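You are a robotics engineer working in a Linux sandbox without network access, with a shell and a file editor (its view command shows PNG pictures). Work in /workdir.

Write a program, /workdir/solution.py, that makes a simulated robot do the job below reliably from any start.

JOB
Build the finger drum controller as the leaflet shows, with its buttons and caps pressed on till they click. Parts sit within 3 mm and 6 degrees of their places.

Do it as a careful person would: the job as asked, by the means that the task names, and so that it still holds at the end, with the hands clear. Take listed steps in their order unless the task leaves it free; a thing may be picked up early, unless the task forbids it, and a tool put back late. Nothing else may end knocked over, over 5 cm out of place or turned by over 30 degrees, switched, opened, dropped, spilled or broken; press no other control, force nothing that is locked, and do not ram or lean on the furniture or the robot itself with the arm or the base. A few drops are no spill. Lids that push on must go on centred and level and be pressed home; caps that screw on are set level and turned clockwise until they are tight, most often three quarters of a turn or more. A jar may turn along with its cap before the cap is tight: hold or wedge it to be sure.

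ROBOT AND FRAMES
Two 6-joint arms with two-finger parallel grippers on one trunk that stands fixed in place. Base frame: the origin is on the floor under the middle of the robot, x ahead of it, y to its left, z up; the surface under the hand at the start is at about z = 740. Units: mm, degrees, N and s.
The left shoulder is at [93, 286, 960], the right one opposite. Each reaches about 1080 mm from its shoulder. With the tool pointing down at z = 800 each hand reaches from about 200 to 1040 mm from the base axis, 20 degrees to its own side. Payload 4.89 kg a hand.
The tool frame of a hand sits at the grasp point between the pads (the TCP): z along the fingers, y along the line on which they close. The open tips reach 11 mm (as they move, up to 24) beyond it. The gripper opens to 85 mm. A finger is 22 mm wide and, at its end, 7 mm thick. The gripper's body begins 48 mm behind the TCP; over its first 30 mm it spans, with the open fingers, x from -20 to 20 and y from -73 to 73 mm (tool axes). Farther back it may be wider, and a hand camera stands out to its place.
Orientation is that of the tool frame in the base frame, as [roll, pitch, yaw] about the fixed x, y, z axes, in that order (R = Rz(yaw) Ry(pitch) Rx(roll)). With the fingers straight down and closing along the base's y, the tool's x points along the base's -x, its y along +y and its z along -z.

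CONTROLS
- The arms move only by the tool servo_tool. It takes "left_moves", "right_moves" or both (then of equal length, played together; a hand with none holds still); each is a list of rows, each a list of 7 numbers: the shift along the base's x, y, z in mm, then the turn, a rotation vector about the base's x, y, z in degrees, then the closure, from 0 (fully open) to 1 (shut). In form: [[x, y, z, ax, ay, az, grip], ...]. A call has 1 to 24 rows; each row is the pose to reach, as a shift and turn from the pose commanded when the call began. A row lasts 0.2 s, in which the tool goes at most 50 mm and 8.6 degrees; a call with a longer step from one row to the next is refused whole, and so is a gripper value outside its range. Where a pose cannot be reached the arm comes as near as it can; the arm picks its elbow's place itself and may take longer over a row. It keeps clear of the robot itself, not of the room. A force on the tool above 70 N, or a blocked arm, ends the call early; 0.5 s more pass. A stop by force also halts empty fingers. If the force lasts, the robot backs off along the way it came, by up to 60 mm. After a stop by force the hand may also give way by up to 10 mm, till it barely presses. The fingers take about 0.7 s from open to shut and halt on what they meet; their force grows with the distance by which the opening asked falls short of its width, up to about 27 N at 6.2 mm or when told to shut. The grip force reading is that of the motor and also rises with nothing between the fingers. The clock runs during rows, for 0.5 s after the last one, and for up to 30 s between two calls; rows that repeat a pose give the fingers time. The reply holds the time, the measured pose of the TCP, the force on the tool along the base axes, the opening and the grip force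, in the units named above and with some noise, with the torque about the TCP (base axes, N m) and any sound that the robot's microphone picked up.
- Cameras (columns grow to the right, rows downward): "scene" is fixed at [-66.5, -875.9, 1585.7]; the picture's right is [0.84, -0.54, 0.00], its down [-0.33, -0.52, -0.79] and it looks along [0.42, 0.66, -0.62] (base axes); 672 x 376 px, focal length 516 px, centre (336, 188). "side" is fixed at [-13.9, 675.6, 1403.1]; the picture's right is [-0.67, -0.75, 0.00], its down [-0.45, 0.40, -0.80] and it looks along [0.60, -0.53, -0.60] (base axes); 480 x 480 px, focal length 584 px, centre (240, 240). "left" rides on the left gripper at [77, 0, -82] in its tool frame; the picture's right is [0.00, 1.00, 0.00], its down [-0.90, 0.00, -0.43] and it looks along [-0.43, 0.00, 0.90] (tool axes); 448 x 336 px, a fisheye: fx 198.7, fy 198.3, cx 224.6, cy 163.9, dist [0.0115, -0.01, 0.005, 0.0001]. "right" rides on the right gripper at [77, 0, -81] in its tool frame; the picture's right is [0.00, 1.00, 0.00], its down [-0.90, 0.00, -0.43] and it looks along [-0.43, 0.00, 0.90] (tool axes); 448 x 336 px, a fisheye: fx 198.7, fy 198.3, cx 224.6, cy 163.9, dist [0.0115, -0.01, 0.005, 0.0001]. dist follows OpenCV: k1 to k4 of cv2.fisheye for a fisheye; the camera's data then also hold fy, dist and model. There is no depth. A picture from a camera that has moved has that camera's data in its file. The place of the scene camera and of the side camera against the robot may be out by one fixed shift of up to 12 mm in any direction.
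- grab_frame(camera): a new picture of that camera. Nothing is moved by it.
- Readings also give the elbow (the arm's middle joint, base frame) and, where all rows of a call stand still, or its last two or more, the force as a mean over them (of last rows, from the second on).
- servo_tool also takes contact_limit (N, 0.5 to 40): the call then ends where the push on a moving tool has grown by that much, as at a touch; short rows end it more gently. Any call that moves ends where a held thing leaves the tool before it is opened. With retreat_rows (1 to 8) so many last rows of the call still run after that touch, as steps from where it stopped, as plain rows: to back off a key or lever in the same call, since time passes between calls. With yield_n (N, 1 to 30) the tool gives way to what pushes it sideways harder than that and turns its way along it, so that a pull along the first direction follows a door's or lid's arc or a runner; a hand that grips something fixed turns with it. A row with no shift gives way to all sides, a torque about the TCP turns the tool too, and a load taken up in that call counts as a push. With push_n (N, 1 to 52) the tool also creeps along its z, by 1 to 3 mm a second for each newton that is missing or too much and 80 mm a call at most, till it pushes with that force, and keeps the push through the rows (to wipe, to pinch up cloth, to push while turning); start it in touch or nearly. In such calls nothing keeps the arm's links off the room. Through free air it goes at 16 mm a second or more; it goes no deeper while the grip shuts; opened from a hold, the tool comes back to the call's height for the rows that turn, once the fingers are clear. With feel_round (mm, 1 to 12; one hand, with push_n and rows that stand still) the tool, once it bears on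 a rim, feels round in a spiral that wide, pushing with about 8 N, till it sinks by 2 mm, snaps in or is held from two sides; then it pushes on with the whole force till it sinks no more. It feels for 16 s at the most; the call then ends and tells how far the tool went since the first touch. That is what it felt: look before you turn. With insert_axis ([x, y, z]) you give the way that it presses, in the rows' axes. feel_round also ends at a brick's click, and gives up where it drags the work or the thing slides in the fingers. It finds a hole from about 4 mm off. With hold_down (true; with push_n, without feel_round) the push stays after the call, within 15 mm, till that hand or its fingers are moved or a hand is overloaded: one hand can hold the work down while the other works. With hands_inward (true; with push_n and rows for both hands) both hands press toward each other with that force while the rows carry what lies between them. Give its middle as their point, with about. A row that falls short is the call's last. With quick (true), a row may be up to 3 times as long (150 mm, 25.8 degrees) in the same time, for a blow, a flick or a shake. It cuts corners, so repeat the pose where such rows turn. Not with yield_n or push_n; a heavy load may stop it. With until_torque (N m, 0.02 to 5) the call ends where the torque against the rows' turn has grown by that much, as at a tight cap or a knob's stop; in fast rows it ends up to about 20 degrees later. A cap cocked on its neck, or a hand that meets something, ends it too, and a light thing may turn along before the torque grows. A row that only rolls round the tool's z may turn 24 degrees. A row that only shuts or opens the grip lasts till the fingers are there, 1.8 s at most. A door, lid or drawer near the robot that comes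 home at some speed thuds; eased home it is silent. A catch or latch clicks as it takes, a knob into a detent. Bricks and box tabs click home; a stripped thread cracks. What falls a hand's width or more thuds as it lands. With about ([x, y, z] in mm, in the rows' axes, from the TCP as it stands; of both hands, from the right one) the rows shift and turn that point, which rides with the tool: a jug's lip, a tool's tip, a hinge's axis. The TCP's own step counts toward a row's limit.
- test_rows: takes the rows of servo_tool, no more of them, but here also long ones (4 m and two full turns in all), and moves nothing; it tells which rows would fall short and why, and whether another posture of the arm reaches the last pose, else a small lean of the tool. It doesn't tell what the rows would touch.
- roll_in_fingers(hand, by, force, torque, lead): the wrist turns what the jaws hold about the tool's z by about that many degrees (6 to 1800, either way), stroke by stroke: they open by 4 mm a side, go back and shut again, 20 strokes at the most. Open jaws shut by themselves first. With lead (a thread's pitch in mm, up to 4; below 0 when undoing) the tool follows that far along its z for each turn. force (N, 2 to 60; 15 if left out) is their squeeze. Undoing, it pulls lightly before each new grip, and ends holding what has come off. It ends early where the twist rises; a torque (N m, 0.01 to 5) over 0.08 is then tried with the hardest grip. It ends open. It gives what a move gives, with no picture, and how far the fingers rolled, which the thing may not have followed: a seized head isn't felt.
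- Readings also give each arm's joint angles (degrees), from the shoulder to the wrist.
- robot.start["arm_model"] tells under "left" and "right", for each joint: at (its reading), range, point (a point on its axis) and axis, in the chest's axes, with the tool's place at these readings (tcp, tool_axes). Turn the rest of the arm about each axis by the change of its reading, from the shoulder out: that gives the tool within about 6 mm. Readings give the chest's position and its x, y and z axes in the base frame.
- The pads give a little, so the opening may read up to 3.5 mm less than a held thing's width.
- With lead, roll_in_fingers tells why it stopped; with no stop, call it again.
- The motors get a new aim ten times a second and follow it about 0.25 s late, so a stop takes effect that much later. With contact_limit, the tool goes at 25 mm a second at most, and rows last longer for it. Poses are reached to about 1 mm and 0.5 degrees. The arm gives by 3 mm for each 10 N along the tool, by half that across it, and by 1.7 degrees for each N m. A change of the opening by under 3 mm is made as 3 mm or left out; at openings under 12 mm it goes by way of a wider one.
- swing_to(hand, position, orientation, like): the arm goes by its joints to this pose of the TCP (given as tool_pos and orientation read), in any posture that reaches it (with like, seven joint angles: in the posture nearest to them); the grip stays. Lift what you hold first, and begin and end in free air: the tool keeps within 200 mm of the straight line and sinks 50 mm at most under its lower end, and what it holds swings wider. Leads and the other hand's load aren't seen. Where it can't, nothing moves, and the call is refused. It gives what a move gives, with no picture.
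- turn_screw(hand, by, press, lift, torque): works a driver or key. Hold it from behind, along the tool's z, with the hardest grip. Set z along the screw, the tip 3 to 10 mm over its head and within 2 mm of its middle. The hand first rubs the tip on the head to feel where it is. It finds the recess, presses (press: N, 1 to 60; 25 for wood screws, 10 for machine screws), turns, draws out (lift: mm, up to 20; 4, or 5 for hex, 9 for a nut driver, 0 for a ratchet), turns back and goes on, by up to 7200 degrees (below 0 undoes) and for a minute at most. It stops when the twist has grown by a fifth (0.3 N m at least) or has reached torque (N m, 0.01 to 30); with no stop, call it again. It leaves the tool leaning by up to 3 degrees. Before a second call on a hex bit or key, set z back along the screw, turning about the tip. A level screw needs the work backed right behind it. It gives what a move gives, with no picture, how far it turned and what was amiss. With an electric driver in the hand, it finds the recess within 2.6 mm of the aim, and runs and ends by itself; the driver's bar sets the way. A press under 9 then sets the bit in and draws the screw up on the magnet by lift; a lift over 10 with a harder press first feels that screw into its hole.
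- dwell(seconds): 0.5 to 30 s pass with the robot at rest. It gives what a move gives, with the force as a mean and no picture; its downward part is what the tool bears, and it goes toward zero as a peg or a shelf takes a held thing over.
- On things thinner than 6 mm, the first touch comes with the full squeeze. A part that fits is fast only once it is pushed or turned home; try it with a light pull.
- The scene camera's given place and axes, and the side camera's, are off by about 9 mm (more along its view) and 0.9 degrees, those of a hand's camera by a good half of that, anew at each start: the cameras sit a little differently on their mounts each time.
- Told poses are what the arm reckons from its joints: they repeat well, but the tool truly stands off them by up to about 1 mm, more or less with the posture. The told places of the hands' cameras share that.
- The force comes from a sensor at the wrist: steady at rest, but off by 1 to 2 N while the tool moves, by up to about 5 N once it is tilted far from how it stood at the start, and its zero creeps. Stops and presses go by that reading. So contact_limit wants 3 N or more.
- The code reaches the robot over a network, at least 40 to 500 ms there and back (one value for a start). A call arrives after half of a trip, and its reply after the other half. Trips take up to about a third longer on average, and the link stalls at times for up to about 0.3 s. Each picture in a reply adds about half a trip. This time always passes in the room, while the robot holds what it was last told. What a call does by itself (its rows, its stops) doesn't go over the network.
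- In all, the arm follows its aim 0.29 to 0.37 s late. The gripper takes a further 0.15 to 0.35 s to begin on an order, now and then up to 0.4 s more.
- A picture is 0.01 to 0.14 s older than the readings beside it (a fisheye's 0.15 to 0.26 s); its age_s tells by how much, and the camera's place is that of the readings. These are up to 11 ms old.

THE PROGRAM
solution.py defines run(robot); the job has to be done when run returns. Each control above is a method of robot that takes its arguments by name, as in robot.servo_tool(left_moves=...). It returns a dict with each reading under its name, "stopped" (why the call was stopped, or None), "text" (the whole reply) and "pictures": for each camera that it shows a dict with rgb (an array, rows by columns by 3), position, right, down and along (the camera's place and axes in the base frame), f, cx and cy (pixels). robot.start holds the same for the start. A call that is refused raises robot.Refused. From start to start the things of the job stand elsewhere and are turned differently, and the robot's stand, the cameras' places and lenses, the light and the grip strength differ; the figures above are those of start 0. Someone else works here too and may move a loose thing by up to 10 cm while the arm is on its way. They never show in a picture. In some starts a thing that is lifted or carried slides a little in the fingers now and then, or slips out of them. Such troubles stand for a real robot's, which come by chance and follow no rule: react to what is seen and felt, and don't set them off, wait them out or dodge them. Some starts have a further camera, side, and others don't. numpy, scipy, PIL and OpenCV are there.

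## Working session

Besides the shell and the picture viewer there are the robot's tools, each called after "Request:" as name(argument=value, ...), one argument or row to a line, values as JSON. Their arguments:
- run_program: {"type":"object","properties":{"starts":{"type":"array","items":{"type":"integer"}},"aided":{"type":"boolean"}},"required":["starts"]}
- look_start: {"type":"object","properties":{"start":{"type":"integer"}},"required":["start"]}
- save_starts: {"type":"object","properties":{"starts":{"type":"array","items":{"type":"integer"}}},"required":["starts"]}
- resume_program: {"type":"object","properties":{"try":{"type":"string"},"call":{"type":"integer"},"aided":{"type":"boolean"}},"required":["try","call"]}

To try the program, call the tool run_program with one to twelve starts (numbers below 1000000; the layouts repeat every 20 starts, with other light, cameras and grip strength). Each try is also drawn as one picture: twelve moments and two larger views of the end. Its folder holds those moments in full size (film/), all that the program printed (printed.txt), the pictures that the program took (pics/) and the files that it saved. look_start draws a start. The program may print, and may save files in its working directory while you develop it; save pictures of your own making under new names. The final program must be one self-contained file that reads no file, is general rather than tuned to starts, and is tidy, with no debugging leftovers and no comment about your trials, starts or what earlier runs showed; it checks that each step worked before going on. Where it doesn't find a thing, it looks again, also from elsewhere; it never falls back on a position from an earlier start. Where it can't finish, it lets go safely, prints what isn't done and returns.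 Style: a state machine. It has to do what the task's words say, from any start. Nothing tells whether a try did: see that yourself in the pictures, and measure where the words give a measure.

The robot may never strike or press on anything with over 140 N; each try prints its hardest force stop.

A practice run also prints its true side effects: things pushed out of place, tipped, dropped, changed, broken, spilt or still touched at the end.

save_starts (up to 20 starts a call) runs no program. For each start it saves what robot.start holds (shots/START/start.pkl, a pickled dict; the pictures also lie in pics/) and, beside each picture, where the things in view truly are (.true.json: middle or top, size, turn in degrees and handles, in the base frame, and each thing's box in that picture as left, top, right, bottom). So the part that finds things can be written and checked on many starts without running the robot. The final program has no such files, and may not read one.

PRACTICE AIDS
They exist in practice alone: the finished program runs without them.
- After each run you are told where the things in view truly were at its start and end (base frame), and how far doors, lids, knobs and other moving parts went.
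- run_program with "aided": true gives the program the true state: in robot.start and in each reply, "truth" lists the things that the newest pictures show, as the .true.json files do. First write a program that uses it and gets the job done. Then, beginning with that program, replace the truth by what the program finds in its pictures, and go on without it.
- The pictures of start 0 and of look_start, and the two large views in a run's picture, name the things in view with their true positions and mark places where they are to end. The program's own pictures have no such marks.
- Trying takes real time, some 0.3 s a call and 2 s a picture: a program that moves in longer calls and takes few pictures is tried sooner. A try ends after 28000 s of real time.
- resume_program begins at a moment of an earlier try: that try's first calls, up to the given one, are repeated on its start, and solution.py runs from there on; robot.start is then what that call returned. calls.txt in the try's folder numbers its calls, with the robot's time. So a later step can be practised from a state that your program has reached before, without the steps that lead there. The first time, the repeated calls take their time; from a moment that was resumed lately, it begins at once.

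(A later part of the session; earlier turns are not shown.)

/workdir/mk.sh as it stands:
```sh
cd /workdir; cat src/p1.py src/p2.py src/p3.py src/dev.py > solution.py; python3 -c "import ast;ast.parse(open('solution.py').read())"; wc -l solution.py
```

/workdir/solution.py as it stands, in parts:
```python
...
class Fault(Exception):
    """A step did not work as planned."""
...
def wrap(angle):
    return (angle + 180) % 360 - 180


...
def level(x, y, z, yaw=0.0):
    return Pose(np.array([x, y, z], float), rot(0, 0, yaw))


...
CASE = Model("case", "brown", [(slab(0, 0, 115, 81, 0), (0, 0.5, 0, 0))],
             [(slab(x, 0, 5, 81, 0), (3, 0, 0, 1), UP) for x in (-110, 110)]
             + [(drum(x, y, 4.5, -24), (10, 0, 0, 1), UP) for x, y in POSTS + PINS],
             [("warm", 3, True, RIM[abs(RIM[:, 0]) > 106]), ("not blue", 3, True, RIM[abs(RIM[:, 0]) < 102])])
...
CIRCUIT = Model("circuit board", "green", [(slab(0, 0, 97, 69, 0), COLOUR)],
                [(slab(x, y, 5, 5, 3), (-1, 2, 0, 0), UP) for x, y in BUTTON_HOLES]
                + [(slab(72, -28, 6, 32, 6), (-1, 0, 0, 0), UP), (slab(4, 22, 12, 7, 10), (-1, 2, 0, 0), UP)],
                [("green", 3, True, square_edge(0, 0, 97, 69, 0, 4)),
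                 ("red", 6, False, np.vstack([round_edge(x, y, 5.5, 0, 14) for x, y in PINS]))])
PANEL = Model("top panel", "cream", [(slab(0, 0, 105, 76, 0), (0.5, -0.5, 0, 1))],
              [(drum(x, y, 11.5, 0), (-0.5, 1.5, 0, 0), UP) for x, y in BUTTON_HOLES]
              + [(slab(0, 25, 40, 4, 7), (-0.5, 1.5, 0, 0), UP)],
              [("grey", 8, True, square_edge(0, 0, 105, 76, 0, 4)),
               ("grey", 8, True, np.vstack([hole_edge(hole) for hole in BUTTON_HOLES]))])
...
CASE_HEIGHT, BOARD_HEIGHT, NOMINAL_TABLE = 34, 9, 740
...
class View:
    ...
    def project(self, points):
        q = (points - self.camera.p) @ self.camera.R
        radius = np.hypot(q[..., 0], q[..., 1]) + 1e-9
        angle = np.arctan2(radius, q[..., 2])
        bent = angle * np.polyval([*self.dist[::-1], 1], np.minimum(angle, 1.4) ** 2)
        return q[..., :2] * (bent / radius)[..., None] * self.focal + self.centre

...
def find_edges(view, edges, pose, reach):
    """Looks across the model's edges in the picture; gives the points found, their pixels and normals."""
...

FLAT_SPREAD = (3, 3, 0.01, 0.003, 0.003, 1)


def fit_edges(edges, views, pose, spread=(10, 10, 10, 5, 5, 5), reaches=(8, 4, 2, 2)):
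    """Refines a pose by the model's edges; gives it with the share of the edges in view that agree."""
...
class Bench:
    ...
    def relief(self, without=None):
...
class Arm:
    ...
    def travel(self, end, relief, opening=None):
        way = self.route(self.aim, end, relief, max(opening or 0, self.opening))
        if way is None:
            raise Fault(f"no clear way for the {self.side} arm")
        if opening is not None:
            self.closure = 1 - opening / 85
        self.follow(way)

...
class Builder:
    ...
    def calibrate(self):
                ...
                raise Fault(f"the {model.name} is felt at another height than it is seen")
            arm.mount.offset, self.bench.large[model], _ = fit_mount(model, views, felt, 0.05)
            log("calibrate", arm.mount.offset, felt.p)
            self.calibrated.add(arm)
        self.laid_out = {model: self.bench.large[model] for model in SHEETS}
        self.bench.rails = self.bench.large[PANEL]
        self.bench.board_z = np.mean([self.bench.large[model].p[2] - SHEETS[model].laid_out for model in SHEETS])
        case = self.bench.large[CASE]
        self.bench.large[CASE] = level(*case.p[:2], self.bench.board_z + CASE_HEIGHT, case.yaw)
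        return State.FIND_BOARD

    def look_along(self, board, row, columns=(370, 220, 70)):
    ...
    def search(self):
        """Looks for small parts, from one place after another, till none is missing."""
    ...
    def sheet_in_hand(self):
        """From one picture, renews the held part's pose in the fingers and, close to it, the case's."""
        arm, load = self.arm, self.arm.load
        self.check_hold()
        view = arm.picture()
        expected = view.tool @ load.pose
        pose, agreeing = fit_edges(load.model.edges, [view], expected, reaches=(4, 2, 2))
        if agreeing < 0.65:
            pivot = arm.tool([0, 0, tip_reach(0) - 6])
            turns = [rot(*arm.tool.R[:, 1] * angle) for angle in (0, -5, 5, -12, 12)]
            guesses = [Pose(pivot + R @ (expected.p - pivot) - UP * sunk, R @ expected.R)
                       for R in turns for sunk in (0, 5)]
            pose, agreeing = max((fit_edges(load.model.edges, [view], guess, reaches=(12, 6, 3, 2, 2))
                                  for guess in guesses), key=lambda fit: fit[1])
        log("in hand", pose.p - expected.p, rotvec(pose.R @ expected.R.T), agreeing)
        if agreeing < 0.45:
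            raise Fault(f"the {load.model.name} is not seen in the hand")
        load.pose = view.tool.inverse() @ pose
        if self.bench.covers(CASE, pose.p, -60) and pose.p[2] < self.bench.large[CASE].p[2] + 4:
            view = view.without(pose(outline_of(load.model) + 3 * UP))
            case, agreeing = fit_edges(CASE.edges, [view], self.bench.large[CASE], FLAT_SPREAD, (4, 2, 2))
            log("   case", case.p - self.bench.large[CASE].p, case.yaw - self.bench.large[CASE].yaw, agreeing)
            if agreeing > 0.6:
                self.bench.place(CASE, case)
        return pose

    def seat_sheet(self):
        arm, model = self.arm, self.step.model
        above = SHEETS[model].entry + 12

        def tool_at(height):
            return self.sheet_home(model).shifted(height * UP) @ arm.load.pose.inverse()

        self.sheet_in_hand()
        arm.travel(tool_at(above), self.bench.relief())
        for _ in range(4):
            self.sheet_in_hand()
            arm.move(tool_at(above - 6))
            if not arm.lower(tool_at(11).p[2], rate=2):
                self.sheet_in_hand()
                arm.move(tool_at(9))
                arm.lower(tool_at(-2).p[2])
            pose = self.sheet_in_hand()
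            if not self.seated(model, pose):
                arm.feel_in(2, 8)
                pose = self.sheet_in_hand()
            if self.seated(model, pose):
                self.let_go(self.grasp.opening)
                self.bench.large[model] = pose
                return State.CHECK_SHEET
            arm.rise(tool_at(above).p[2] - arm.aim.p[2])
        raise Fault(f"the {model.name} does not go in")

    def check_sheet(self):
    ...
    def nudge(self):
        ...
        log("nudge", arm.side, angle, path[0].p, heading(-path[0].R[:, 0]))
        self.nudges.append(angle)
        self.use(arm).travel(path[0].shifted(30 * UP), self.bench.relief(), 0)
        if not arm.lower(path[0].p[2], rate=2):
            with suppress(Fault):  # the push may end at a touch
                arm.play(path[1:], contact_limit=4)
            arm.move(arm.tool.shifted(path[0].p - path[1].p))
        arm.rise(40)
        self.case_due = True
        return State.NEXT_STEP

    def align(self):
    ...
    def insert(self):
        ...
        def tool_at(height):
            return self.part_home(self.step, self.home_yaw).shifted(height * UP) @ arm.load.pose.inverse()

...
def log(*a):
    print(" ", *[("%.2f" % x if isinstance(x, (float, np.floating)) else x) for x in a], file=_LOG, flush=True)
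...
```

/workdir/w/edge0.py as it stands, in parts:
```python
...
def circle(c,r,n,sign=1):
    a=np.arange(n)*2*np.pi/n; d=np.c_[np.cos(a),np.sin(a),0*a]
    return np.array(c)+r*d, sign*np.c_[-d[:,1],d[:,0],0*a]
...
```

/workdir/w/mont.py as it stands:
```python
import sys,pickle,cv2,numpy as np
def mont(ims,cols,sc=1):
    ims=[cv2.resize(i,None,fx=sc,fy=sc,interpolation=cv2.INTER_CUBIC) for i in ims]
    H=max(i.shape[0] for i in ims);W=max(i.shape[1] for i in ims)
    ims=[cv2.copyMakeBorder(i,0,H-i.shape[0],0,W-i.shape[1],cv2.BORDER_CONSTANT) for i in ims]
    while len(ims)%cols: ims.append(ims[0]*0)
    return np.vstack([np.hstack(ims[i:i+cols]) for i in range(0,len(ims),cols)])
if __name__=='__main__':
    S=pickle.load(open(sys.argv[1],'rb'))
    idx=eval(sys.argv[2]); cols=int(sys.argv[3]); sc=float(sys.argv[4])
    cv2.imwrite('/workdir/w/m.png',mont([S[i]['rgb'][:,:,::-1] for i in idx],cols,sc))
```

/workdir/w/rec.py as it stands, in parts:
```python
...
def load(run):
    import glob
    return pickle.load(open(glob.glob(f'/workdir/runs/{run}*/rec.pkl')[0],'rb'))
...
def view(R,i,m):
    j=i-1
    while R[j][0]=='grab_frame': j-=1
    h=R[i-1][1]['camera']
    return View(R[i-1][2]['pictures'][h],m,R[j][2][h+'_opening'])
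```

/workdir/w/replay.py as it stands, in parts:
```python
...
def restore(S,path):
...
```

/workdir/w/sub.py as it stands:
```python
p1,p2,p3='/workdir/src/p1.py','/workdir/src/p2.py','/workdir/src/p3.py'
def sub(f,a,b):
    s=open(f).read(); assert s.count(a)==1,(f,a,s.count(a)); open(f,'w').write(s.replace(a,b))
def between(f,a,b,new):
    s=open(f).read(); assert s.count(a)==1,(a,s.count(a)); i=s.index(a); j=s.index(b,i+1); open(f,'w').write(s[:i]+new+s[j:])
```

```bash
cd /workdir && awk '/== TAKE_SHEET/{f=1} /== INSPECT/{exit} f' runs/025_start200/log.txt | cut -c1-200 | head -90
```

```text
  == TAKE_SHEET #63 cpu 82
  measure circuit board [ 589.8  -150.25  750.18] -89.32 0.20 0.96
  seated? [212.23 -38.41  -9.77] [-0.11  0.17  0.68]
  before grasp [ 590.02 -149.94  750.19] -89.40 0.98
  hold [-2.95 22.16 25.87] 14.00
  == SEAT_SHEET #74 cpu 83
  in hand [ 0.71  0.35 -0.09] [0.02 0.2  0.22] 0.86
  in hand [ 0.07 -0.06  0.22] [ 0.13 -0.01 -0.07] 0.92
     #79 [650.1, 59.2, 809.6] [0.5, -0.8, 0.7] 14.00 TOUCH
  in hand [-0.16  0.09  0.1 ] [-0.21  0.24  0.05] 0.92
     case [-1.56 -0.01  0.  ] 0.12 0.11
  seated? [-0.52 -0.11 24.34] [-0.37 -0.16  0.22]
     #81 [656.3, 53.3, 796.2] [0.7, -0.5, 1.9] 14.00 the right tool went since the first touch: [6.0, -5.9, -13.8] stopped in row 8 (right hand): it sank and bears again, or is held from two sides; th
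  in hand [ 0.03 -0.13 -0.08] [-1.69  0.13 -0.08] 0.81
     case [-1.2  -0.01 -0.  ] -0.56 0.15
  seated? [ 9.    5.8  10.12] [-0.39 -9.78 -0.09]
  in hand [-0.04  0.02  0.16] [ 0.18 -0.05  0.02] 0.90
     #86 [649.9, 58.3, 809.7] [-0.4, -1.4, 2.1] 14.00 TOUCH
  in hand [-0.03 -0.06  0.18] [ 0.14  0.19 -0.  ] 0.91
     case [ 1.2   0.29 -0.  ] -2.64 0.07
  seated? [ 0.51 -0.2  24.38] [-0.48 -0.11 -0.09]
     #88 [652.3, 59.9, 806.9] [2.5, -5.1, 7.5] 14.00 the right tool went since the first touch: [2.5, 1.9, -2.7]
  in hand [-0.08 -0.17 -0.16] [-2.24 -0.47  0.17] 0.90
     case [-1.14  0.04 -0.  ] -0.97 0.11
  seated? [-1.58  2.03 21.71] [-0.75 -1.94  0.03]
  in hand [-0.04 -0.02  0.02] [ 0.07 -0.03  0.  ] 0.90
     #93 [650.3, 56.9, 809.7] [0.2, -0.4, -0.1] 14.00 TOUCH
  in hand [-0.08  0.04  0.01] [-0.09  0.06 -0.03] 0.90
     case [ 0.05  0.01 -0.  ] -1.94 0.07
  seated? [ 0.83 -0.21 24.25] [-0.18 -0.11 -0.16]
     #95 [655.6, 58.1, 804.1] [0.1, -0.5, 4.6] 14.00 the right tool went since the first touch: [5.2, 1.3, -5.2]
  in hand [0.06 0.15 0.18] [-0.53  0.37 -0.2 ] 0.88
     case [ 0.96 -0.08 -0.  ] -2.91 0.10
  seated? [ 0.43  5.5  18.74] [-0.4  -3.64 -0.75]
  in hand [-0.08 -0.06 -0.03] [ 0.01 -0.21  0.03] 0.90
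     #100 [650.7, 57.9, 809.5] [0.9, -0.9, 1.5] 14.00 TOUCH
  in hand [0.03 0.01 0.02] [0.06 0.17 0.01] 0.90
     case [ 3.68 -0.29 -0.  ] -4.79 0.12
  seated? [-0.52  0.61 24.27] [-0.31 -0.22 -0.05]
     #102 [655.9, 56.6, 795.6] [-0.4, 0.9, 1.6] 14.00 the right tool went since the first touch: [5.4, -1.0, -13.8] stopped in row 8 (right hand): it sank and bears again, or is held from two sides; t
  in hand [-0.12 -0.19  0.02] [-0.91  0.64  0.23] 0.80
     case [ 1.82 -0.02 -0.  ] -0.05 0.08
  seated? [4.26 6.06 9.89] [-0.39 -9.57 -0.35]
  !!!! Fault('the circuit board does not go in')
  == RECOVER #104 cpu 84
     #108 [611.6, -155.3, 776.2] [0.6, -0.3, -1.1] 14.00 TOUCH
  == TAKE_SHEET #110 cpu 84
  measure circuit board [ 589.77 -150.78  750.15] -89.59 0.21 0.97
  seated? [212.76 -38.44  -9.8 ] [-0.09  0.19  0.41]
  measure case [637.28  73.89 782.92] -90.13 0.00 0.89
  before grasp [ 589.73 -150.57  750.17] -89.63 0.99
  hold [-2.89 22.49 25.98] 14.00
  == SEAT_SHEET #124 cpu 91
  in hand [0.92 0.32 0.23] [0.14 0.37 0.07] 0.84
  in hand [-0.19 -0.12 -0.03] [-0.08 -0.15  0.14] 0.89
  in hand [-0.05  0.03  0.3 ] [ 0.   -0.02  0.01] 0.86
     case [ 0.01 -0.25 -0.  ] 0.02 0.89
     #132 [659.6, 70.8, 786.0] [0.2, -0.1, 1.0] 14.00 TOUCH
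  in hand [ 0.01 -0.07 -0.23] [-0.17  0.12  0.01] 0.67
     case [ 0.35  0.07 -0.  ] 0.03 0.59
  seated? [-0.22  0.12 -0.32] [-0.36 -0.1   0.07]
  seated? [-0.22  0.12 -0.32] [-0.36 -0.1   0.07]
  == CHECK_SHEET #135 cpu 91
  measure case [637.37  74.1  782.73] -90.12 0.00 0.83
  measure circuit board [637.07  73.92 760.14] -90.04 0.30 0.64
  seated? [ 0.19 -0.3  -0.29] [ 0.3  -0.01  0.08]
  == TAKE_SHEET #139 cpu 110
  measure top panel [637.75 338.93 759.  ] -90.06 0.01 1.00
  seated? [-264.83   -0.17  -21.73] [0.   0.01 0.06]
  measure case [636.72  73.75 782.69] -90.30 0.00 0.81
  before grasp [637.94 338.74 759.14] -90.11 1.00
  hold [  0.2  -25.62  26.61] 8.10
  == SEAT_SHEET #154 cpu 111
  in hand [0.8  0.02 0.05] [-0.04 -0.01 -0.03] 1.00
  in hand [ 0.01 -0.05 -0.02] [-0.    0.02 -0.02] 1.00
  in hand [-0.02  0.04  0.  ] [ 0.   -0.06  0.02] 1.00
     #162 [661.7, 73.1, 809.2] [0.4, -0.2, -0.4] 8.10 TOUCH
  in hand [-0.11 -0.03  0.45] [0.09 1.05 0.03] 1.00
     case [ 0.19 -0.17  0.  ] -0.17 0.52
  seated? [ 0.49 -0.04  2.48] [-1.38 -0.15 -0.27]
     #164 [660.9, 73.8, 806.1] [0.4, 0.0, -1.3] 8.10 the left tool went since the first touch: [-1.0, 0.5, -1.9] stopped in row 8 (left hand): it sank and bears again, or is held from two sides; the c
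  in hand [ 0.11 -0.07  0.15] [ 0.39 -0.48  0.19] 1.00
     case [ 0.16  0.19 -0.  ] 0.00 0.88
  seated? [ 0.52 -0.24 -0.33] [-0.04  0.07 -0.2 ]
  == CHECK_SHEET #167 cpu 112
  measure case [636.29  74.01 782.76] -90.34 0.00 0.86
  measure top panel [636.19  73.71 779.94] -90.57 0.05 1.00
  seated? [ 0.3  -0.1  -0.82] [ 0.04  0.03 -0.23]
```

```bash
cd /workdir && awk '/== TAKE_SHEET/{f=1} /== INSPECT/{exit} f' runs/025_start208/log.txt | cut -c1-200 | head -110
```

```text
  == TAKE_SHEET #52 cpu 65
  measure circuit board [662.88 -86.63 750.36] -89.71 0.31 0.98
  seated? [263.4   15.36  -9.85] [0.24 0.19 0.29]
  measure case [656.87 175.68 782.56] -89.73 0.00 0.92
  before grasp [663.12 -86.61 750.14] -89.75 0.95
  hold [-2.49 21.53 26.36] 14.10
  == SEAT_SHEET #66 cpu 72
  in hand [-0.3   0.16 -0.14] [-0.1   0.31  0.16] 0.90
  in hand [ 0.01  0.03 -0.11] [-0.03 -0.01  0.02] 0.86
  in hand [ 0.04 -0.06 -0.07] [-0.01  0.1   0.03] 0.80
     case [-0.11 -0.23 -0.01] -0.04 0.70
     #74 [678.1, 173.2, 786.5] [-0.5, -0.2, 1.0] 14.10 TOUCH
  in hand [-0.14 -0.03 -0.06] [-0.06  0.01  0.1 ] 0.67
     case [-0.1   6.68 -0.  ] -0.08 0.83
  seated? [ 6.32  0.03 -0.56] [-0.28  0.1  -0.1 ]
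     #76 [678.5, 173.2, 785.6] [-3.7, 1.2, 7.1] 14.10 the right tool went since the first touch: [0.4, 0.3, -0.9]
  in hand [ 0.06 -0.01  0.93] [ 0.11  0.21 -0.38] 0.70
     case [ 0.26 -3.23 -0.  ] -0.45 0.53
  seated? [ 6.64  0.5  -0.72] [-0.3   0.12 -0.11]
  in hand [0.08 0.04 0.15] [-0.13  0.11 -0.02] 0.84
     #81 [678.1, 180.1, 803.9] [-0.1, -0.2, -0.2] 14.10 TOUCH
  in hand [ 0.03 -0.08  0.2 ] [0.26 0.33 0.17] 0.84
     case [ 0.41 -4.56 -0.  ] -0.10 0.51
  seated? [-0.37  0.43 18.21] [-0.4   0.34  0.1 ]
     #83 [676.1, 175.5, 791.1] [-0.5, -0.3, -0.2] 14.10 the right tool went since the first touch: [-2.2, -4.7, -10.6] stopped in row 8 (right hand): it sank and bears again, or is held from two sides
  in hand [-0.02 -0.03  0.38] [0.5  0.39 0.2 ] 0.73
     case [ 0.91 -3.45 -0.  ] 0.13 0.42
  seated? [ 4.82 -2.12  5.99] [-2.33 -0.95  0.53]
  in hand [0.03 0.04 0.21] [ 0.07  0.04 -0.03] 0.86
     #88 [678.1, 180.5, 804.0] [-0.5, -0.4, 0.5] 14.10 TOUCH
  in hand [ 0.   -0.06 -0.04] [0.07 0.05 0.04] 0.88
     case [ 0.27 -3.59 -0.01] 0.08 0.55
  seated? [-0.36  0.52 18.35] [-0.38  0.35  0.09]
     #90 [674.4, 175.7, 791.5] [0.2, 0.0, 1.1] 14.10 the right tool went since the first touch: [-3.8, -4.7, -10.9] stopped in row 8 (right hand): it sank and bears again, or is held from two sides; t
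  in hand [-0.02 -0.01  0.17] [ 0.18  0.42 -0.13] 0.57
     case [ 0.36 -3.88 -0.  ] 0.08 0.51
  seated? [ 4.53 -3.28  6.26] [-1.41 -0.41 -0.03]
  in hand [0.02 0.05 0.18] [-0.05  0.1  -0.  ] 0.87
     #95 [677.3, 180.8, 803.2] [-0.3, -0.1, -0.3] 14.10 TOUCH
  in hand [ 0.04 -0.02 -0.07] [0.1  0.08 0.07] 0.86
     case [ 0.24 -4.3  -0.01] 0.13 0.59
  seated? [-0.94 -0.   17.98] [-0.43  0.48  0.15]
     #97 [674.5, 175.1, 795.4] [-0.1, 0.2, -0.3] 14.10 the right tool went since the first touch: [-2.9, -5.9, -6.9] stopped in row 8 (right hand): it sank and bears again, or is held from two sides; 
  in hand [ 0.02 -0.1  -0.77] [-0.53 -2.   -0.03] 0.71
     case [ 0.29 -3.85 -0.01] -0.13 0.57
  seated? [ 3.75 -3.12  9.43] [ 0.7   2.37 -0.05]
  !!!! Fault('the circuit board does not go in')
  == RECOVER #99 cpu 73
     #102 [684.5, -89.1, 821.4] [-0.3, -0.1, 0.2] 0.00 stopped in row 11 (right hand): the held thing left the tool; the commanded pose is now the measured one
  !!!! Fault("the right arm's move ended early: stopped in row 11 (right hand): the held thing left the tool; the commanded pose is now the measured one")
  == RECOVER #102 cpu 74
  == TAKE_SHEET #104 cpu 74
  measure circuit board [663.15 -86.31 750.4 ] -89.70 0.45 0.99
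  seated? [268.45   5.81  -9.85] [0.41 0.17 0.16]
  measure case [657.17 175.45 782.76] -89.89 0.00 0.89
  before grasp [663.19 -86.32 750.18] -89.73 0.95
  hold [-2.69 21.68 25.85] 14.10
  == SEAT_SHEET #118 cpu 90
  in hand [ 0.09  0.03 -0.19] [-0.01  0.48  0.06] 0.86
     #120 [681.5, 49.8, 821.9] [-0.2, -0.1, -0.2] 0.00 stopped in row 5 (right hand): the held thing left the tool; the commanded pose is now the measured one
  !!!! Fault("the right arm's move ended early: stopped in row 5 (right hand): the held thing left the tool; the commanded pose is now the measured one")
  == RECOVER #120 cpu 90
  == TAKE_SHEET #122 cpu 90
  measure circuit board [665.14 -22.97 768.34] -87.67 10.98 0.89
  seated? [198.43   7.59   7.88] [-0.2  10.98  2.21]
  before grasp [665.18 -22.98 768.52] -87.70 0.97
  hold [-2.84 21.69 26.31] 14.10
  == SEAT_SHEET #132 cpu 99
  in hand [0.07 0.35 0.02] [-0.01  0.27  0.05] 0.90
  in hand [-0.04  0.04 -0.04] [-0.03  0.01  0.02] 0.88
  in hand [-0.01 -0.02 -0.01] [0.   0.01 0.01] 0.79
     case [-0.24  0.02 -0.01] 0.01 0.70
     #140 [678.2, 172.1, 786.3] [-0.6, -0.1, 0.7] 14.10 TOUCH
  in hand [-0.06 -0.03 -0.04] [-0.13  0.17  0.04] 0.69
     case [ 0.25  8.79 -0.  ] -0.57 0.36
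  seated? [ 0.03  0.09 -0.75] [-0.3   0.08 -0.16]
  seated? [ 0.03  0.09 -0.75] [-0.3   0.08 -0.16]
  == CHECK_SHEET #143 cpu 99
  measure case [657.02 175.77 782.65] -89.87 0.00 0.80
  measure circuit board [656.87 175.45 759.84] -89.98 0.28 0.66
  seated? [ 0.32 -0.15 -0.51] [ 0.28  0.02 -0.11]
  == TAKE_SHEET #147 cpu 117
  measure top panel [654.96 440.36 759.65] -89.91 0.23 1.00
  seated? [-264.59   -1.49  -21.  ] [ 0.23  0.05 -0.04]
  measure case [656.11 175.35 782.68] -90.13 0.00 0.80
  before grasp [655.18 440.29 759.53] -89.95 1.00
  hold [  0.48 -24.82  26.27] 8.10
  == SEAT_SHEET #162 cpu 118
  in hand [ 0.1  -0.74 -0.05] [-0.    0.13 -0.18] 1.00
  in hand [-0.    0.09  0.11] [ 0.05 -0.08 -0.02] 1.00
  in hand [ 0.04  0.01 -0.08] [ 0.03 -0.01 -0.02] 1.00
     #170 [680.4, 175.0, 808.9] [0.5, -0.3, -0.3] 8.10 TOUCH
  in hand [-0.12  0.    0.49] [0.05 1.17 0.01] 1.00
     case [-0.37  0.17  0.  ] 0.07 0.61
  seated? [ 0.01 -0.08  2.33] [-1.49  0.02 -0.18]
     #172 [679.8, 175.6, 806.5] [0.6, -0.2, -1.5] 8.10 the left tool went since the first touch: [-0.5, 0.4, -1.9] stopped in row 8 (left hand): it sank and bears again, or is held from two sides; the
  in hand [0.08 0.03 0.01] [ 0.04 -0.83 -0.09] 1.00
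     case [ 0.79  0.29 -0.  ] 0.03 0.64
  seated? [ 0.09 -0.81 -0.21] [ 0.22 -0.11 -0.1 ]
  == CHECK_SHEET #175 cpu 119
  measure case [656.23 175.81 782.91] -90.14 0.00 0.83
  measure top panel [655.51 175.75 780.78] -90.15 0.30 1.00
  seated? [ 0.06 -0.71 -0.13] [ 0.28  0.1  -0.01]
```

```bash
cd /workdir && cat > w/t1.py <<'EOF'
import sys; sys.path.insert(0,'/workdir'); sys.path.insert(0,'/workdir/w')
import solution as S
from solution import *
from replay import restore
import rec
from mont import mont
st,R=rec.load('025_start208'); b=restore(S,('025_start208',52)); m=b.right.mount
case=level(656.77,175.45,782.56,-89.77); out=[]
for i in (71,75,141):
    print(R[i-1][0])
    v=rec.view(R,i,m)
    im=cv2.resize(np.clip(v.rgb[:,:,::-1]*1.3,0,255).astype(np.uint8),None,fx=2,fy=2,interpolation=cv2.INTER_CUBIC)
    f,n=find_edges(v,CASE.edges,case,4)
    for p in v.project(case(f[:,:3])): cv2.circle(im,tuple((p*2+.5).astype(int)),1,(0,255,0),-1)
    for p in f[:,3:5]: cv2.circle(im,tuple((p*2+.5).astype(int)),1,(0,0,255),-1)
    out.append(im)
cv2.imwrite('w/m.png',mont(out[:2],2))
EOF
python3 w/t1.py
```

```text
servo_toolTraceback (most recent call last):
  File "/workdir/w/t1.py", line 11, in <module>
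    v=rec.view(R,i,m)
  File "/workdir/w/rec.py", line 30, in view
    h=R[i-1][1]['camera']
      ~~~~~~~~~^^^^^^^^^^
KeyError: 'camera'
```

View /workdir/w/m.png

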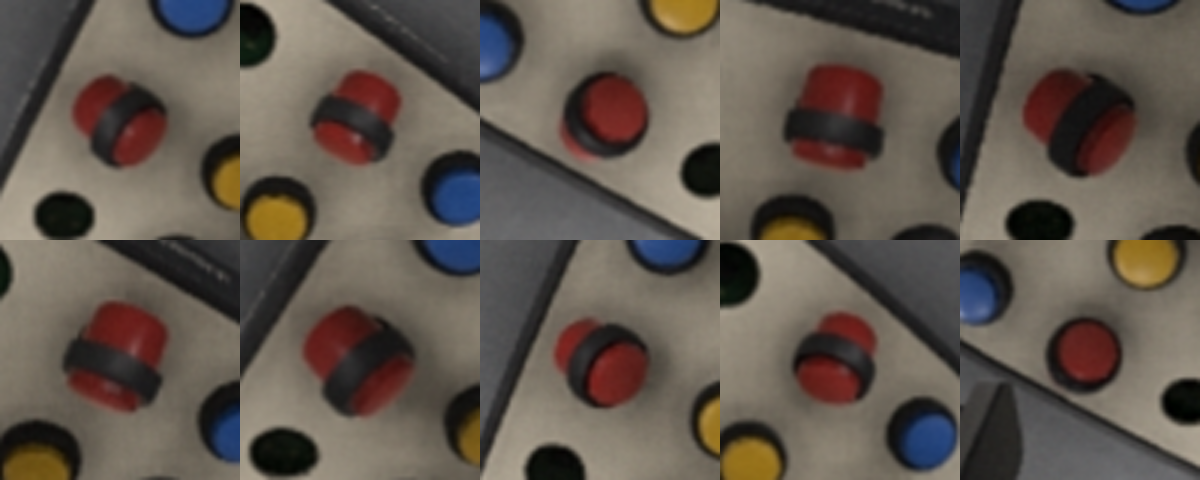

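```bash
cd /workdir && sed -i 's/for i in (71,75,141):/for i in (72,75):/' w/t1.py && python3 w/t1.py
```

```text
grab_frame
grab_frame
```

View /workdir/w/m.png

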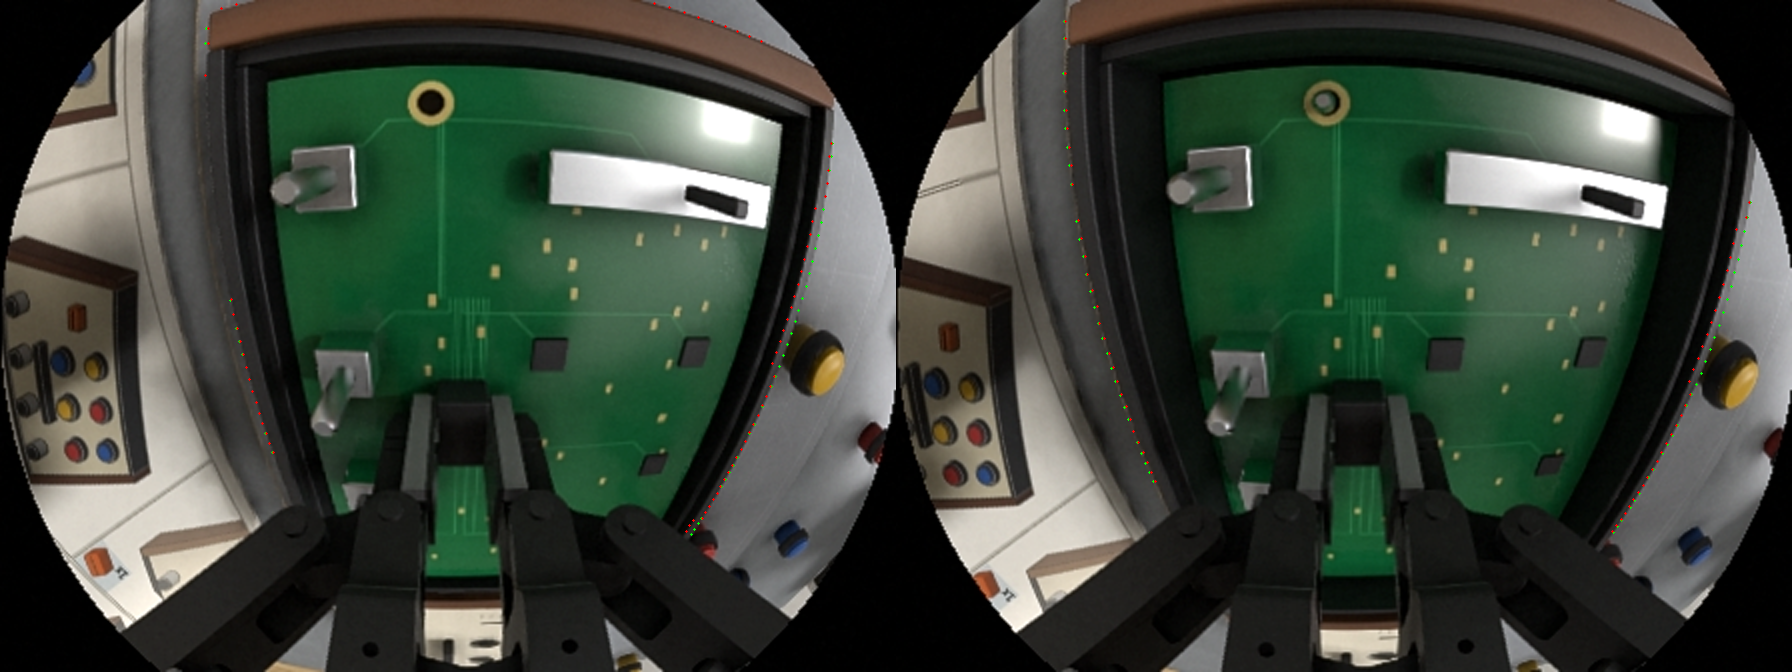

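```bash
cd /workdir && cat > w/t1.py <<'EOF'
import sys,re,glob,os; sys.path.insert(0,'/workdir'); sys.path.insert(0,'/workdir/w')
import solution as S
from solution import *
from replay import restore
import rec
for d in sorted(glob.glob('runs/025_*')):
    run=os.path.basename(d); st,R=rec.load(run); L=open(d+'/log.txt').read()
    marks=[(m.group(1),int(m.group(2)),m.start()) for m in re.finditer(r'== (\w+) #(\d+)',L)]
    last=None;case=None
    for (s,n,a),(_,n2,a2) in zip(marks,marks[1:]):
        if s=='TAKE_SHEET':
            last=n; c=re.search(r'measure case \[(.*?)\] (\S+)',L[a:a2]); case=c and level(*map(float,c.group(1).split()),float(c.group(2)))
            name='pcb' if 'circuit' in L[a:a2] else 'panel'
        if s=='SEAT_SHEET' and case:
            b=restore(S,(run,last)); S._LOG=open(os.devnull,'w')
            for i in [i for i in range(n+1,n2+1) if R[i-1][0]=='grab_frame'][2:4]:
                v=rec.view(R,i,getattr(b,R[i-1][1]['camera']).mount)
                model=CIRCUIT if name=='pcb' else PANEL
                o=[]
                for sp in (3,0.5,0.2):
                    p,ag=fit_edges(CASE.edges,[v],case,(sp,sp,.01,.003,.003,min(sp,1)),(4,2,2)); o.append(f"{(p.p-case.p)[:2].round(1)} {wrap(p.yaw-case.yaw):.1f} {ag:.2f}")
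                print(run[-3:],name,i,' | '.join(o))
EOF
python3 w/t1.py
```

```text
200 pcb 130 [ 0.  -0.2] 0.0 0.89 | [ 0.  -0.2] 0.0 0.89 | [ 0.  -0.2] 0.0 0.89
200 pcb 133 [ 0.4 -0.2] 0.0 0.59 | [ 0.4 -0.2] 0.1 0.60 | [ 0.3 -0.1] 0.1 0.63
200 panel 160 [1.3 0. ] 0.1 0.47 | [1.2 0. ] 0.0 0.46 | [ 1. -0.] -0.1 0.44
200 panel 163 [-0.  -0.3] -0.4 0.82 | [ 0.  -0.3] -0.3 0.82 | [ 0.  -0.2] -0.3 0.81
201 pcb 70 [ 0.1 -0.1] -0.2 0.93 | [ 0.1 -0.1] -0.2 0.93 | [ 0. -0.] -0.2 0.94
201 pcb 73 [-0.4  0. ] -0.2 0.73 | [-0.4  0. ] -0.2 0.74 | [-0.3  0. ] -0.2 0.78
201 panel 100 [-3.6  0.9] -0.0 0.46 | [-0.4  0.1] 0.0 0.34 | [-0.2  0. ] 0.0 0.34
201 panel 103 [ 0.1 -0.3] 0.1 0.94 | [ 0.1 -0.3] 0.1 0.94 | [ 0.1 -0.3] 0.1 0.94
202 pcb 71 [-0.1  0.4] 0.1 0.86 | [-0.1  0.4] 0.1 0.86 | [-0.1  0.4] 0.1 0.86
202 pcb 74 [-0.3  0. ] 0.1 0.90 | [-0.3  0. ] 0.1 0.90 | [-0.3  0. ] 0.0 0.90
202 panel 122 [3.4 0.3] 0.1 0.44 | [0.9 0.5] 0.1 0.34 | [0.2 0.5] 0.1 0.37
202 panel 125 [0.3 0.6] 0.1 0.90 | [0.3 0.6] 0.1 0.90 | [0.3 0.6] 0.1 0.90
203 pcb 72 [0.2 0.2] -0.0 0.81 | [0.2 0.2] -0.0 0.81 | [0.2 0.2] -0.0 0.81
203 pcb 75 [-0.1  0.3] 0.0 0.83 | [-0.1  0.3] 0.0 0.83 | [-0.   0.3] 0.0 0.83
203 panel 102 [-3.6 -0.1] -0.1 0.45 | [-3.4 -0.1] -0.0 0.45 | [-0.1 -0.1] -0.0 0.37
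203 panel 105 [-0.4 -0.2] -0.1 0.88 | [-0.4 -0.2] -0.0 0.88 | [-0.3 -0.2] -0.0 0.88
204 pcb 70 [-0.1  0.1] -0.1 0.81 | [-0.1  0.1] -0.1 0.81 | [-0.1  0.1] -0.1 0.81
204 pcb 73 [-0.1  0.5] -0.2 0.80 | [-0.1  0.5] -0.2 0.80 | [-0.1  0.5] -0.2 0.81
204 panel 100 [-2.9  0.2] 0.0 0.44 | [-2.6  0.2] 0.0 0.44 | [0.1 0.2] 0.0 0.36
204 panel 103 [0.2 0.1] -0.0 0.62 | [0.1 0.1] -0.0 0.62 | [0.1 0.1] -0.0 0.62
205 pcb 70 [ 0.4 -0.3] -0.2 0.44 | [ 0.4 -0.3] -0.2 0.45 | [ 0.3 -0.2] -0.1 0.45
205 pcb 73 [0.2 8.1] -0.1 0.50 | [-0.2  0. ] -0.3 0.22 | [-0.2  0. ] -0.2 0.18
205 panel 100 [-3.6 -0.1] -0.0 0.46 | [-3.4 -0.1] 0.0 0.45 | [-0.1 -0.1] 0.0 0.37
205 panel 103 [-0.8  0. ] -0.1 0.69 | [-0.8  0. ] -0.1 0.69 | [-0.6  0. ] -0.0 0.66
206 pcb 70 [ 0.4 -0.2] -0.1 0.81 | [ 0.4 -0.2] -0.1 0.81 | [ 0.4 -0.2] -0.0 0.81
206 pcb 73 [-0.1  0.1] -0.1 0.87 | [-0.1  0.1] -0.1 0.87 | [-0.1  0.1] -0.1 0.87
206 panel 100 [-3. -0.] -0.1 0.45 | [0.1 0.1] 0.0 0.37 | [0.1 0.1] 0.0 0.38
206 panel 103 [ 0.3 -0.2] 0.1 0.87 | [ 0.3 -0.2] 0.1 0.87 | [ 0.3 -0.1] 0.1 0.88
207 pcb 84 [-0.3  0.7] 0.1 0.54 | [-0.3  0.3] 0.1 0.43 | [-0.3 -0.2] 0.1 0.57
207 pcb 87 [0.2 1. ] 0.1 0.62 | [0.2 1. ] 0.1 0.62 | [0.2 0.4] 0.1 0.47
207 panel 114 [-0.  -0.5] -0.0 0.57 | [-0.  -0.5] -0.0 0.57 | [-0.  -0.4] 0.0 0.56
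207 panel 117 [-0.   0.1] 0.1 0.94 | [-0.   0.1] 0.1 0.94 | [-0.   0.1] 0.1 0.93
208 pcb 72 [-0.1 -0.2] -0.0 0.70 | [-0.1 -0.2] -0.0 0.70 | [-0.1 -0.2] -0.0 0.70
208 pcb 75 [-0.2  3.1] -0.3 0.61 | [-0.1  0. ] -0.3 0.63 | [-0.1  0. ] -0.3 0.63
208 panel 168 [-3.2  0.2] -0.0 0.47 | [-0.8  0.2] 0.0 0.37 | [-0.1  0.2] 0.0 0.36
208 panel 171 [-0.6  0.2] 0.0 0.61 | [-0.5  0.2] 0.0 0.61 | [-0.5  0.2] 0.0 0.62
209 pcb 72 [-0.1 -0.1] -0.2 0.80 | [-0.1 -0.1] -0.2 0.80 | [-0.1 -0.1] -0.1 0.79
209 pcb 75 [-0.3  1.5] -0.1 0.97 | [-0.3 -0. ] -0.1 1.00 | [-0.2 -0. ] -0.1 0.97
209 panel 104 [-3.6  0.3] 0.1 0.46 | [-3.3  0.3] 0.1 0.44 | [-0.2  0.2] 0.1 0.34
209 panel 107 [0.9 0.2] 0.1 0.68 | [0.9 0.2] 0.1 0.69 | [0.8 0.2] 0.1 0.76
```

```bash
cd /workdir/w && cat > e.py <<'EOF'
from sub import *
sub(p1,"FLAT_SPREAD = (3, 3, 0.01, 0.003, 0.003, 1)\n\n\n","")
sub(p3,"""            case, agreeing = fit_edges(CASE.edges, [view], self.bench.large[CASE], FLAT_SPREAD, (4, 2, 2))
""","""            spread = (0.2, 0.2, 0.01, 0.003, 0.003, 0.2)  # so close, some of its sides are out of the picture
            case, agreeing = fit_edges(CASE.edges, [view], self.bench.large[CASE], spread, (4, 2, 2))
""")
sub(p3,"""        arm.travel(tool_at(above), self.bench.relief())
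        for _ in range(4):
""","""        arm.travel(tool_at(above), self.bench.relief())
        for _ in range(2):
""")
sub(p3,"""        raise Fault(f"the {model.name} does not go in")
""","""        self.case_due = True
        raise Fault(f"the {model.name} does not go in")
""")
sub(p3,"""        self.bench.large[CASE] = level(*case.p[:2], self.bench.board_z + CASE_HEIGHT, case.yaw)
""","""        self.bench.large[CASE] = level(*case.p[:2], self.bench.board_z + CASE_HEIGHT, case.yaw)
        self.case_due = True
""")
EOF
python3 e.py && cd .. && sh mk.sh && grep -c FLAT_SPREAD solution.py; grep -h "pressed" runs/025_*/log.txt | awk '{k=$2" clicks"($4>0); n[k]++; if($3>m[k]||!(k in m))m[k]=$3; if($3<l[k]||!(k in l))l[k]=$3} END{for(k in n)print k,n[k],l[k],m[k]}'; grep -h "  check " runs/025_*/log.txt | awk '{k=$2" "$3; q=$NF; if(q<l[k]||!(k in l))l[k]=q} END{for(k in l)print k,l[k]}'; grep -h "measure" runs/025_*/log.txt | awk '{k=$2; q=$NF; if(q<l[k]||!(k in l))l[k]=q} END{for(k in l)print k,l[k]}'; for r in 205 206 209; do grep -A14 "left the tool; the commanded pose is now the measured one\")" runs/025_start$r/log.txt | grep -v "^   [a-z]* [a-z]* \[" | cut -c1-130; done
```

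```text
1873 solution.py
0
12 clicks1 110 -2.15 1.30
fader cap 
encoder cap 
red button 
yellow button 
blue button 
[684.5, 
[762.1, 
[702.6, 
[790.1, 
[632.9, 
[674.4, 
[790.2, 
[689.6, 
[660.9, 
[681.5, 
[674.5, 
[789.9, 
[689.7, 
[643.3, 
[790.4, 
[693.5, 
[691.0, 
[583.0, 
[765.0, 
[670.2, 
[680.9, 
[605.0, 
[656.3, 
[679.8, 
[676.1, 
[766.9, 
[662.6, 
circuit 
[553.9, 
[861.0, 
[693.9, 
[688.5, 
[605.3, 
case 
[765.5, 
[675.6, 
[694.9, 
[587.7, 
[635.8, 
[714.2, 
top 
[655.9, 
[454.8, 
[814.5, 
[711.0, 
Fault("the 
[635.9, 
[642.1, 
[608.0, 
  !!!! Fault("the left arm's move ended early: stopped in row 10 (left hand): the held thing left the tool; the commanded pose is 
  == RECOVER #254 cpu 116
  == SEARCH #256 cpu 116
     found encoder cap [612.  28. 758.] 90.00 0.39 3
  search 
  == INSPECT #263 cpu 124
     found encoder cap [ 560. -168.  757.] 0.00 0.55 2
     found encoder cap [ 561. -168.  757.] 0.00 0.53 4
  refine 0.57 0.57 0.00 [0. 0. 0.]
  inspect encoder cap [ 560.55 -167.66  756.75] 0.00 -12.00
  !!!! Fault("the right arm's move ended early: stopped in row 5 (right hand): the held thing left the tool; the commanded pose is
  == RECOVER #386 cpu 137
  == SEARCH #388 cpu 137
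     found fader cap [ 583. -257.  755.] 90.00 0.68 3
  search 
  == INSPECT #395 cpu 141
     found fader cap [ 583. -257.  755.] 90.00 0.68 2
     found fader cap [ 584. -257.  755.] 90.00 0.64 4
  refine 0.65 0.65 0.00 [0. 0. 0.]
  inspect fader cap [ 583.51 -257.12  755.4 ] 90.00 150.00
  == TURN_OVER #405 cpu 146
  turn over right 28.00 -62.00 [481.71  78.39 762.18] 15.00
  take 22 36 40.60 [-0.14  0.06  0.  ] 0.61
  hold [-4.47  1.44 26.65] 22.00
  !!!! Fault("the left arm's move ended early: stopped in row 3 (left hand): the held thing left the tool; the commanded pose is n
  == RECOVER #234 cpu 99
  == SEARCH #236 cpu 99
     found yellow button [420. 509. 753.] 0.00 0.71 3
  search 
  == INSPECT #243 cpu 102
     found yellow button [419. 510. 753.] 0.00 0.70 2
     found yellow button [419. 510. 753.] 0.00 0.64 4
  refine 0.66 0.66 0.00 [0. 0. 0.]
--
  !!!! Fault("the right arm's move ended early: stopped in row 8 (right hand): the held thing left the tool; the commanded pose is
  == RECOVER #355 cpu 134
  == SEARCH #357 cpu 134
     found encoder cap [574. -50. 758.] 90.00 0.41 3
  search 
  == INSPECT #364 cpu 136
     found encoder cap [573. -51. 758.] 90.00 0.37 2
     found encoder cap [573. -50. 758.] 90.00 0.37 4
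  refine 0.48 0.51 4.00 [ 0.06  0.07 -1.2 ]
  inspect encoder cap [573.84 -50.31 758.2 ] 90.00 157.50
  == TURN_OVER #374 cpu 140
  turn over right 28.00 -62.00 [460.05  90.65 762.58] 15.00
  take 19 33 33.94 [0.16 0.52 0.  ] 0.42
```

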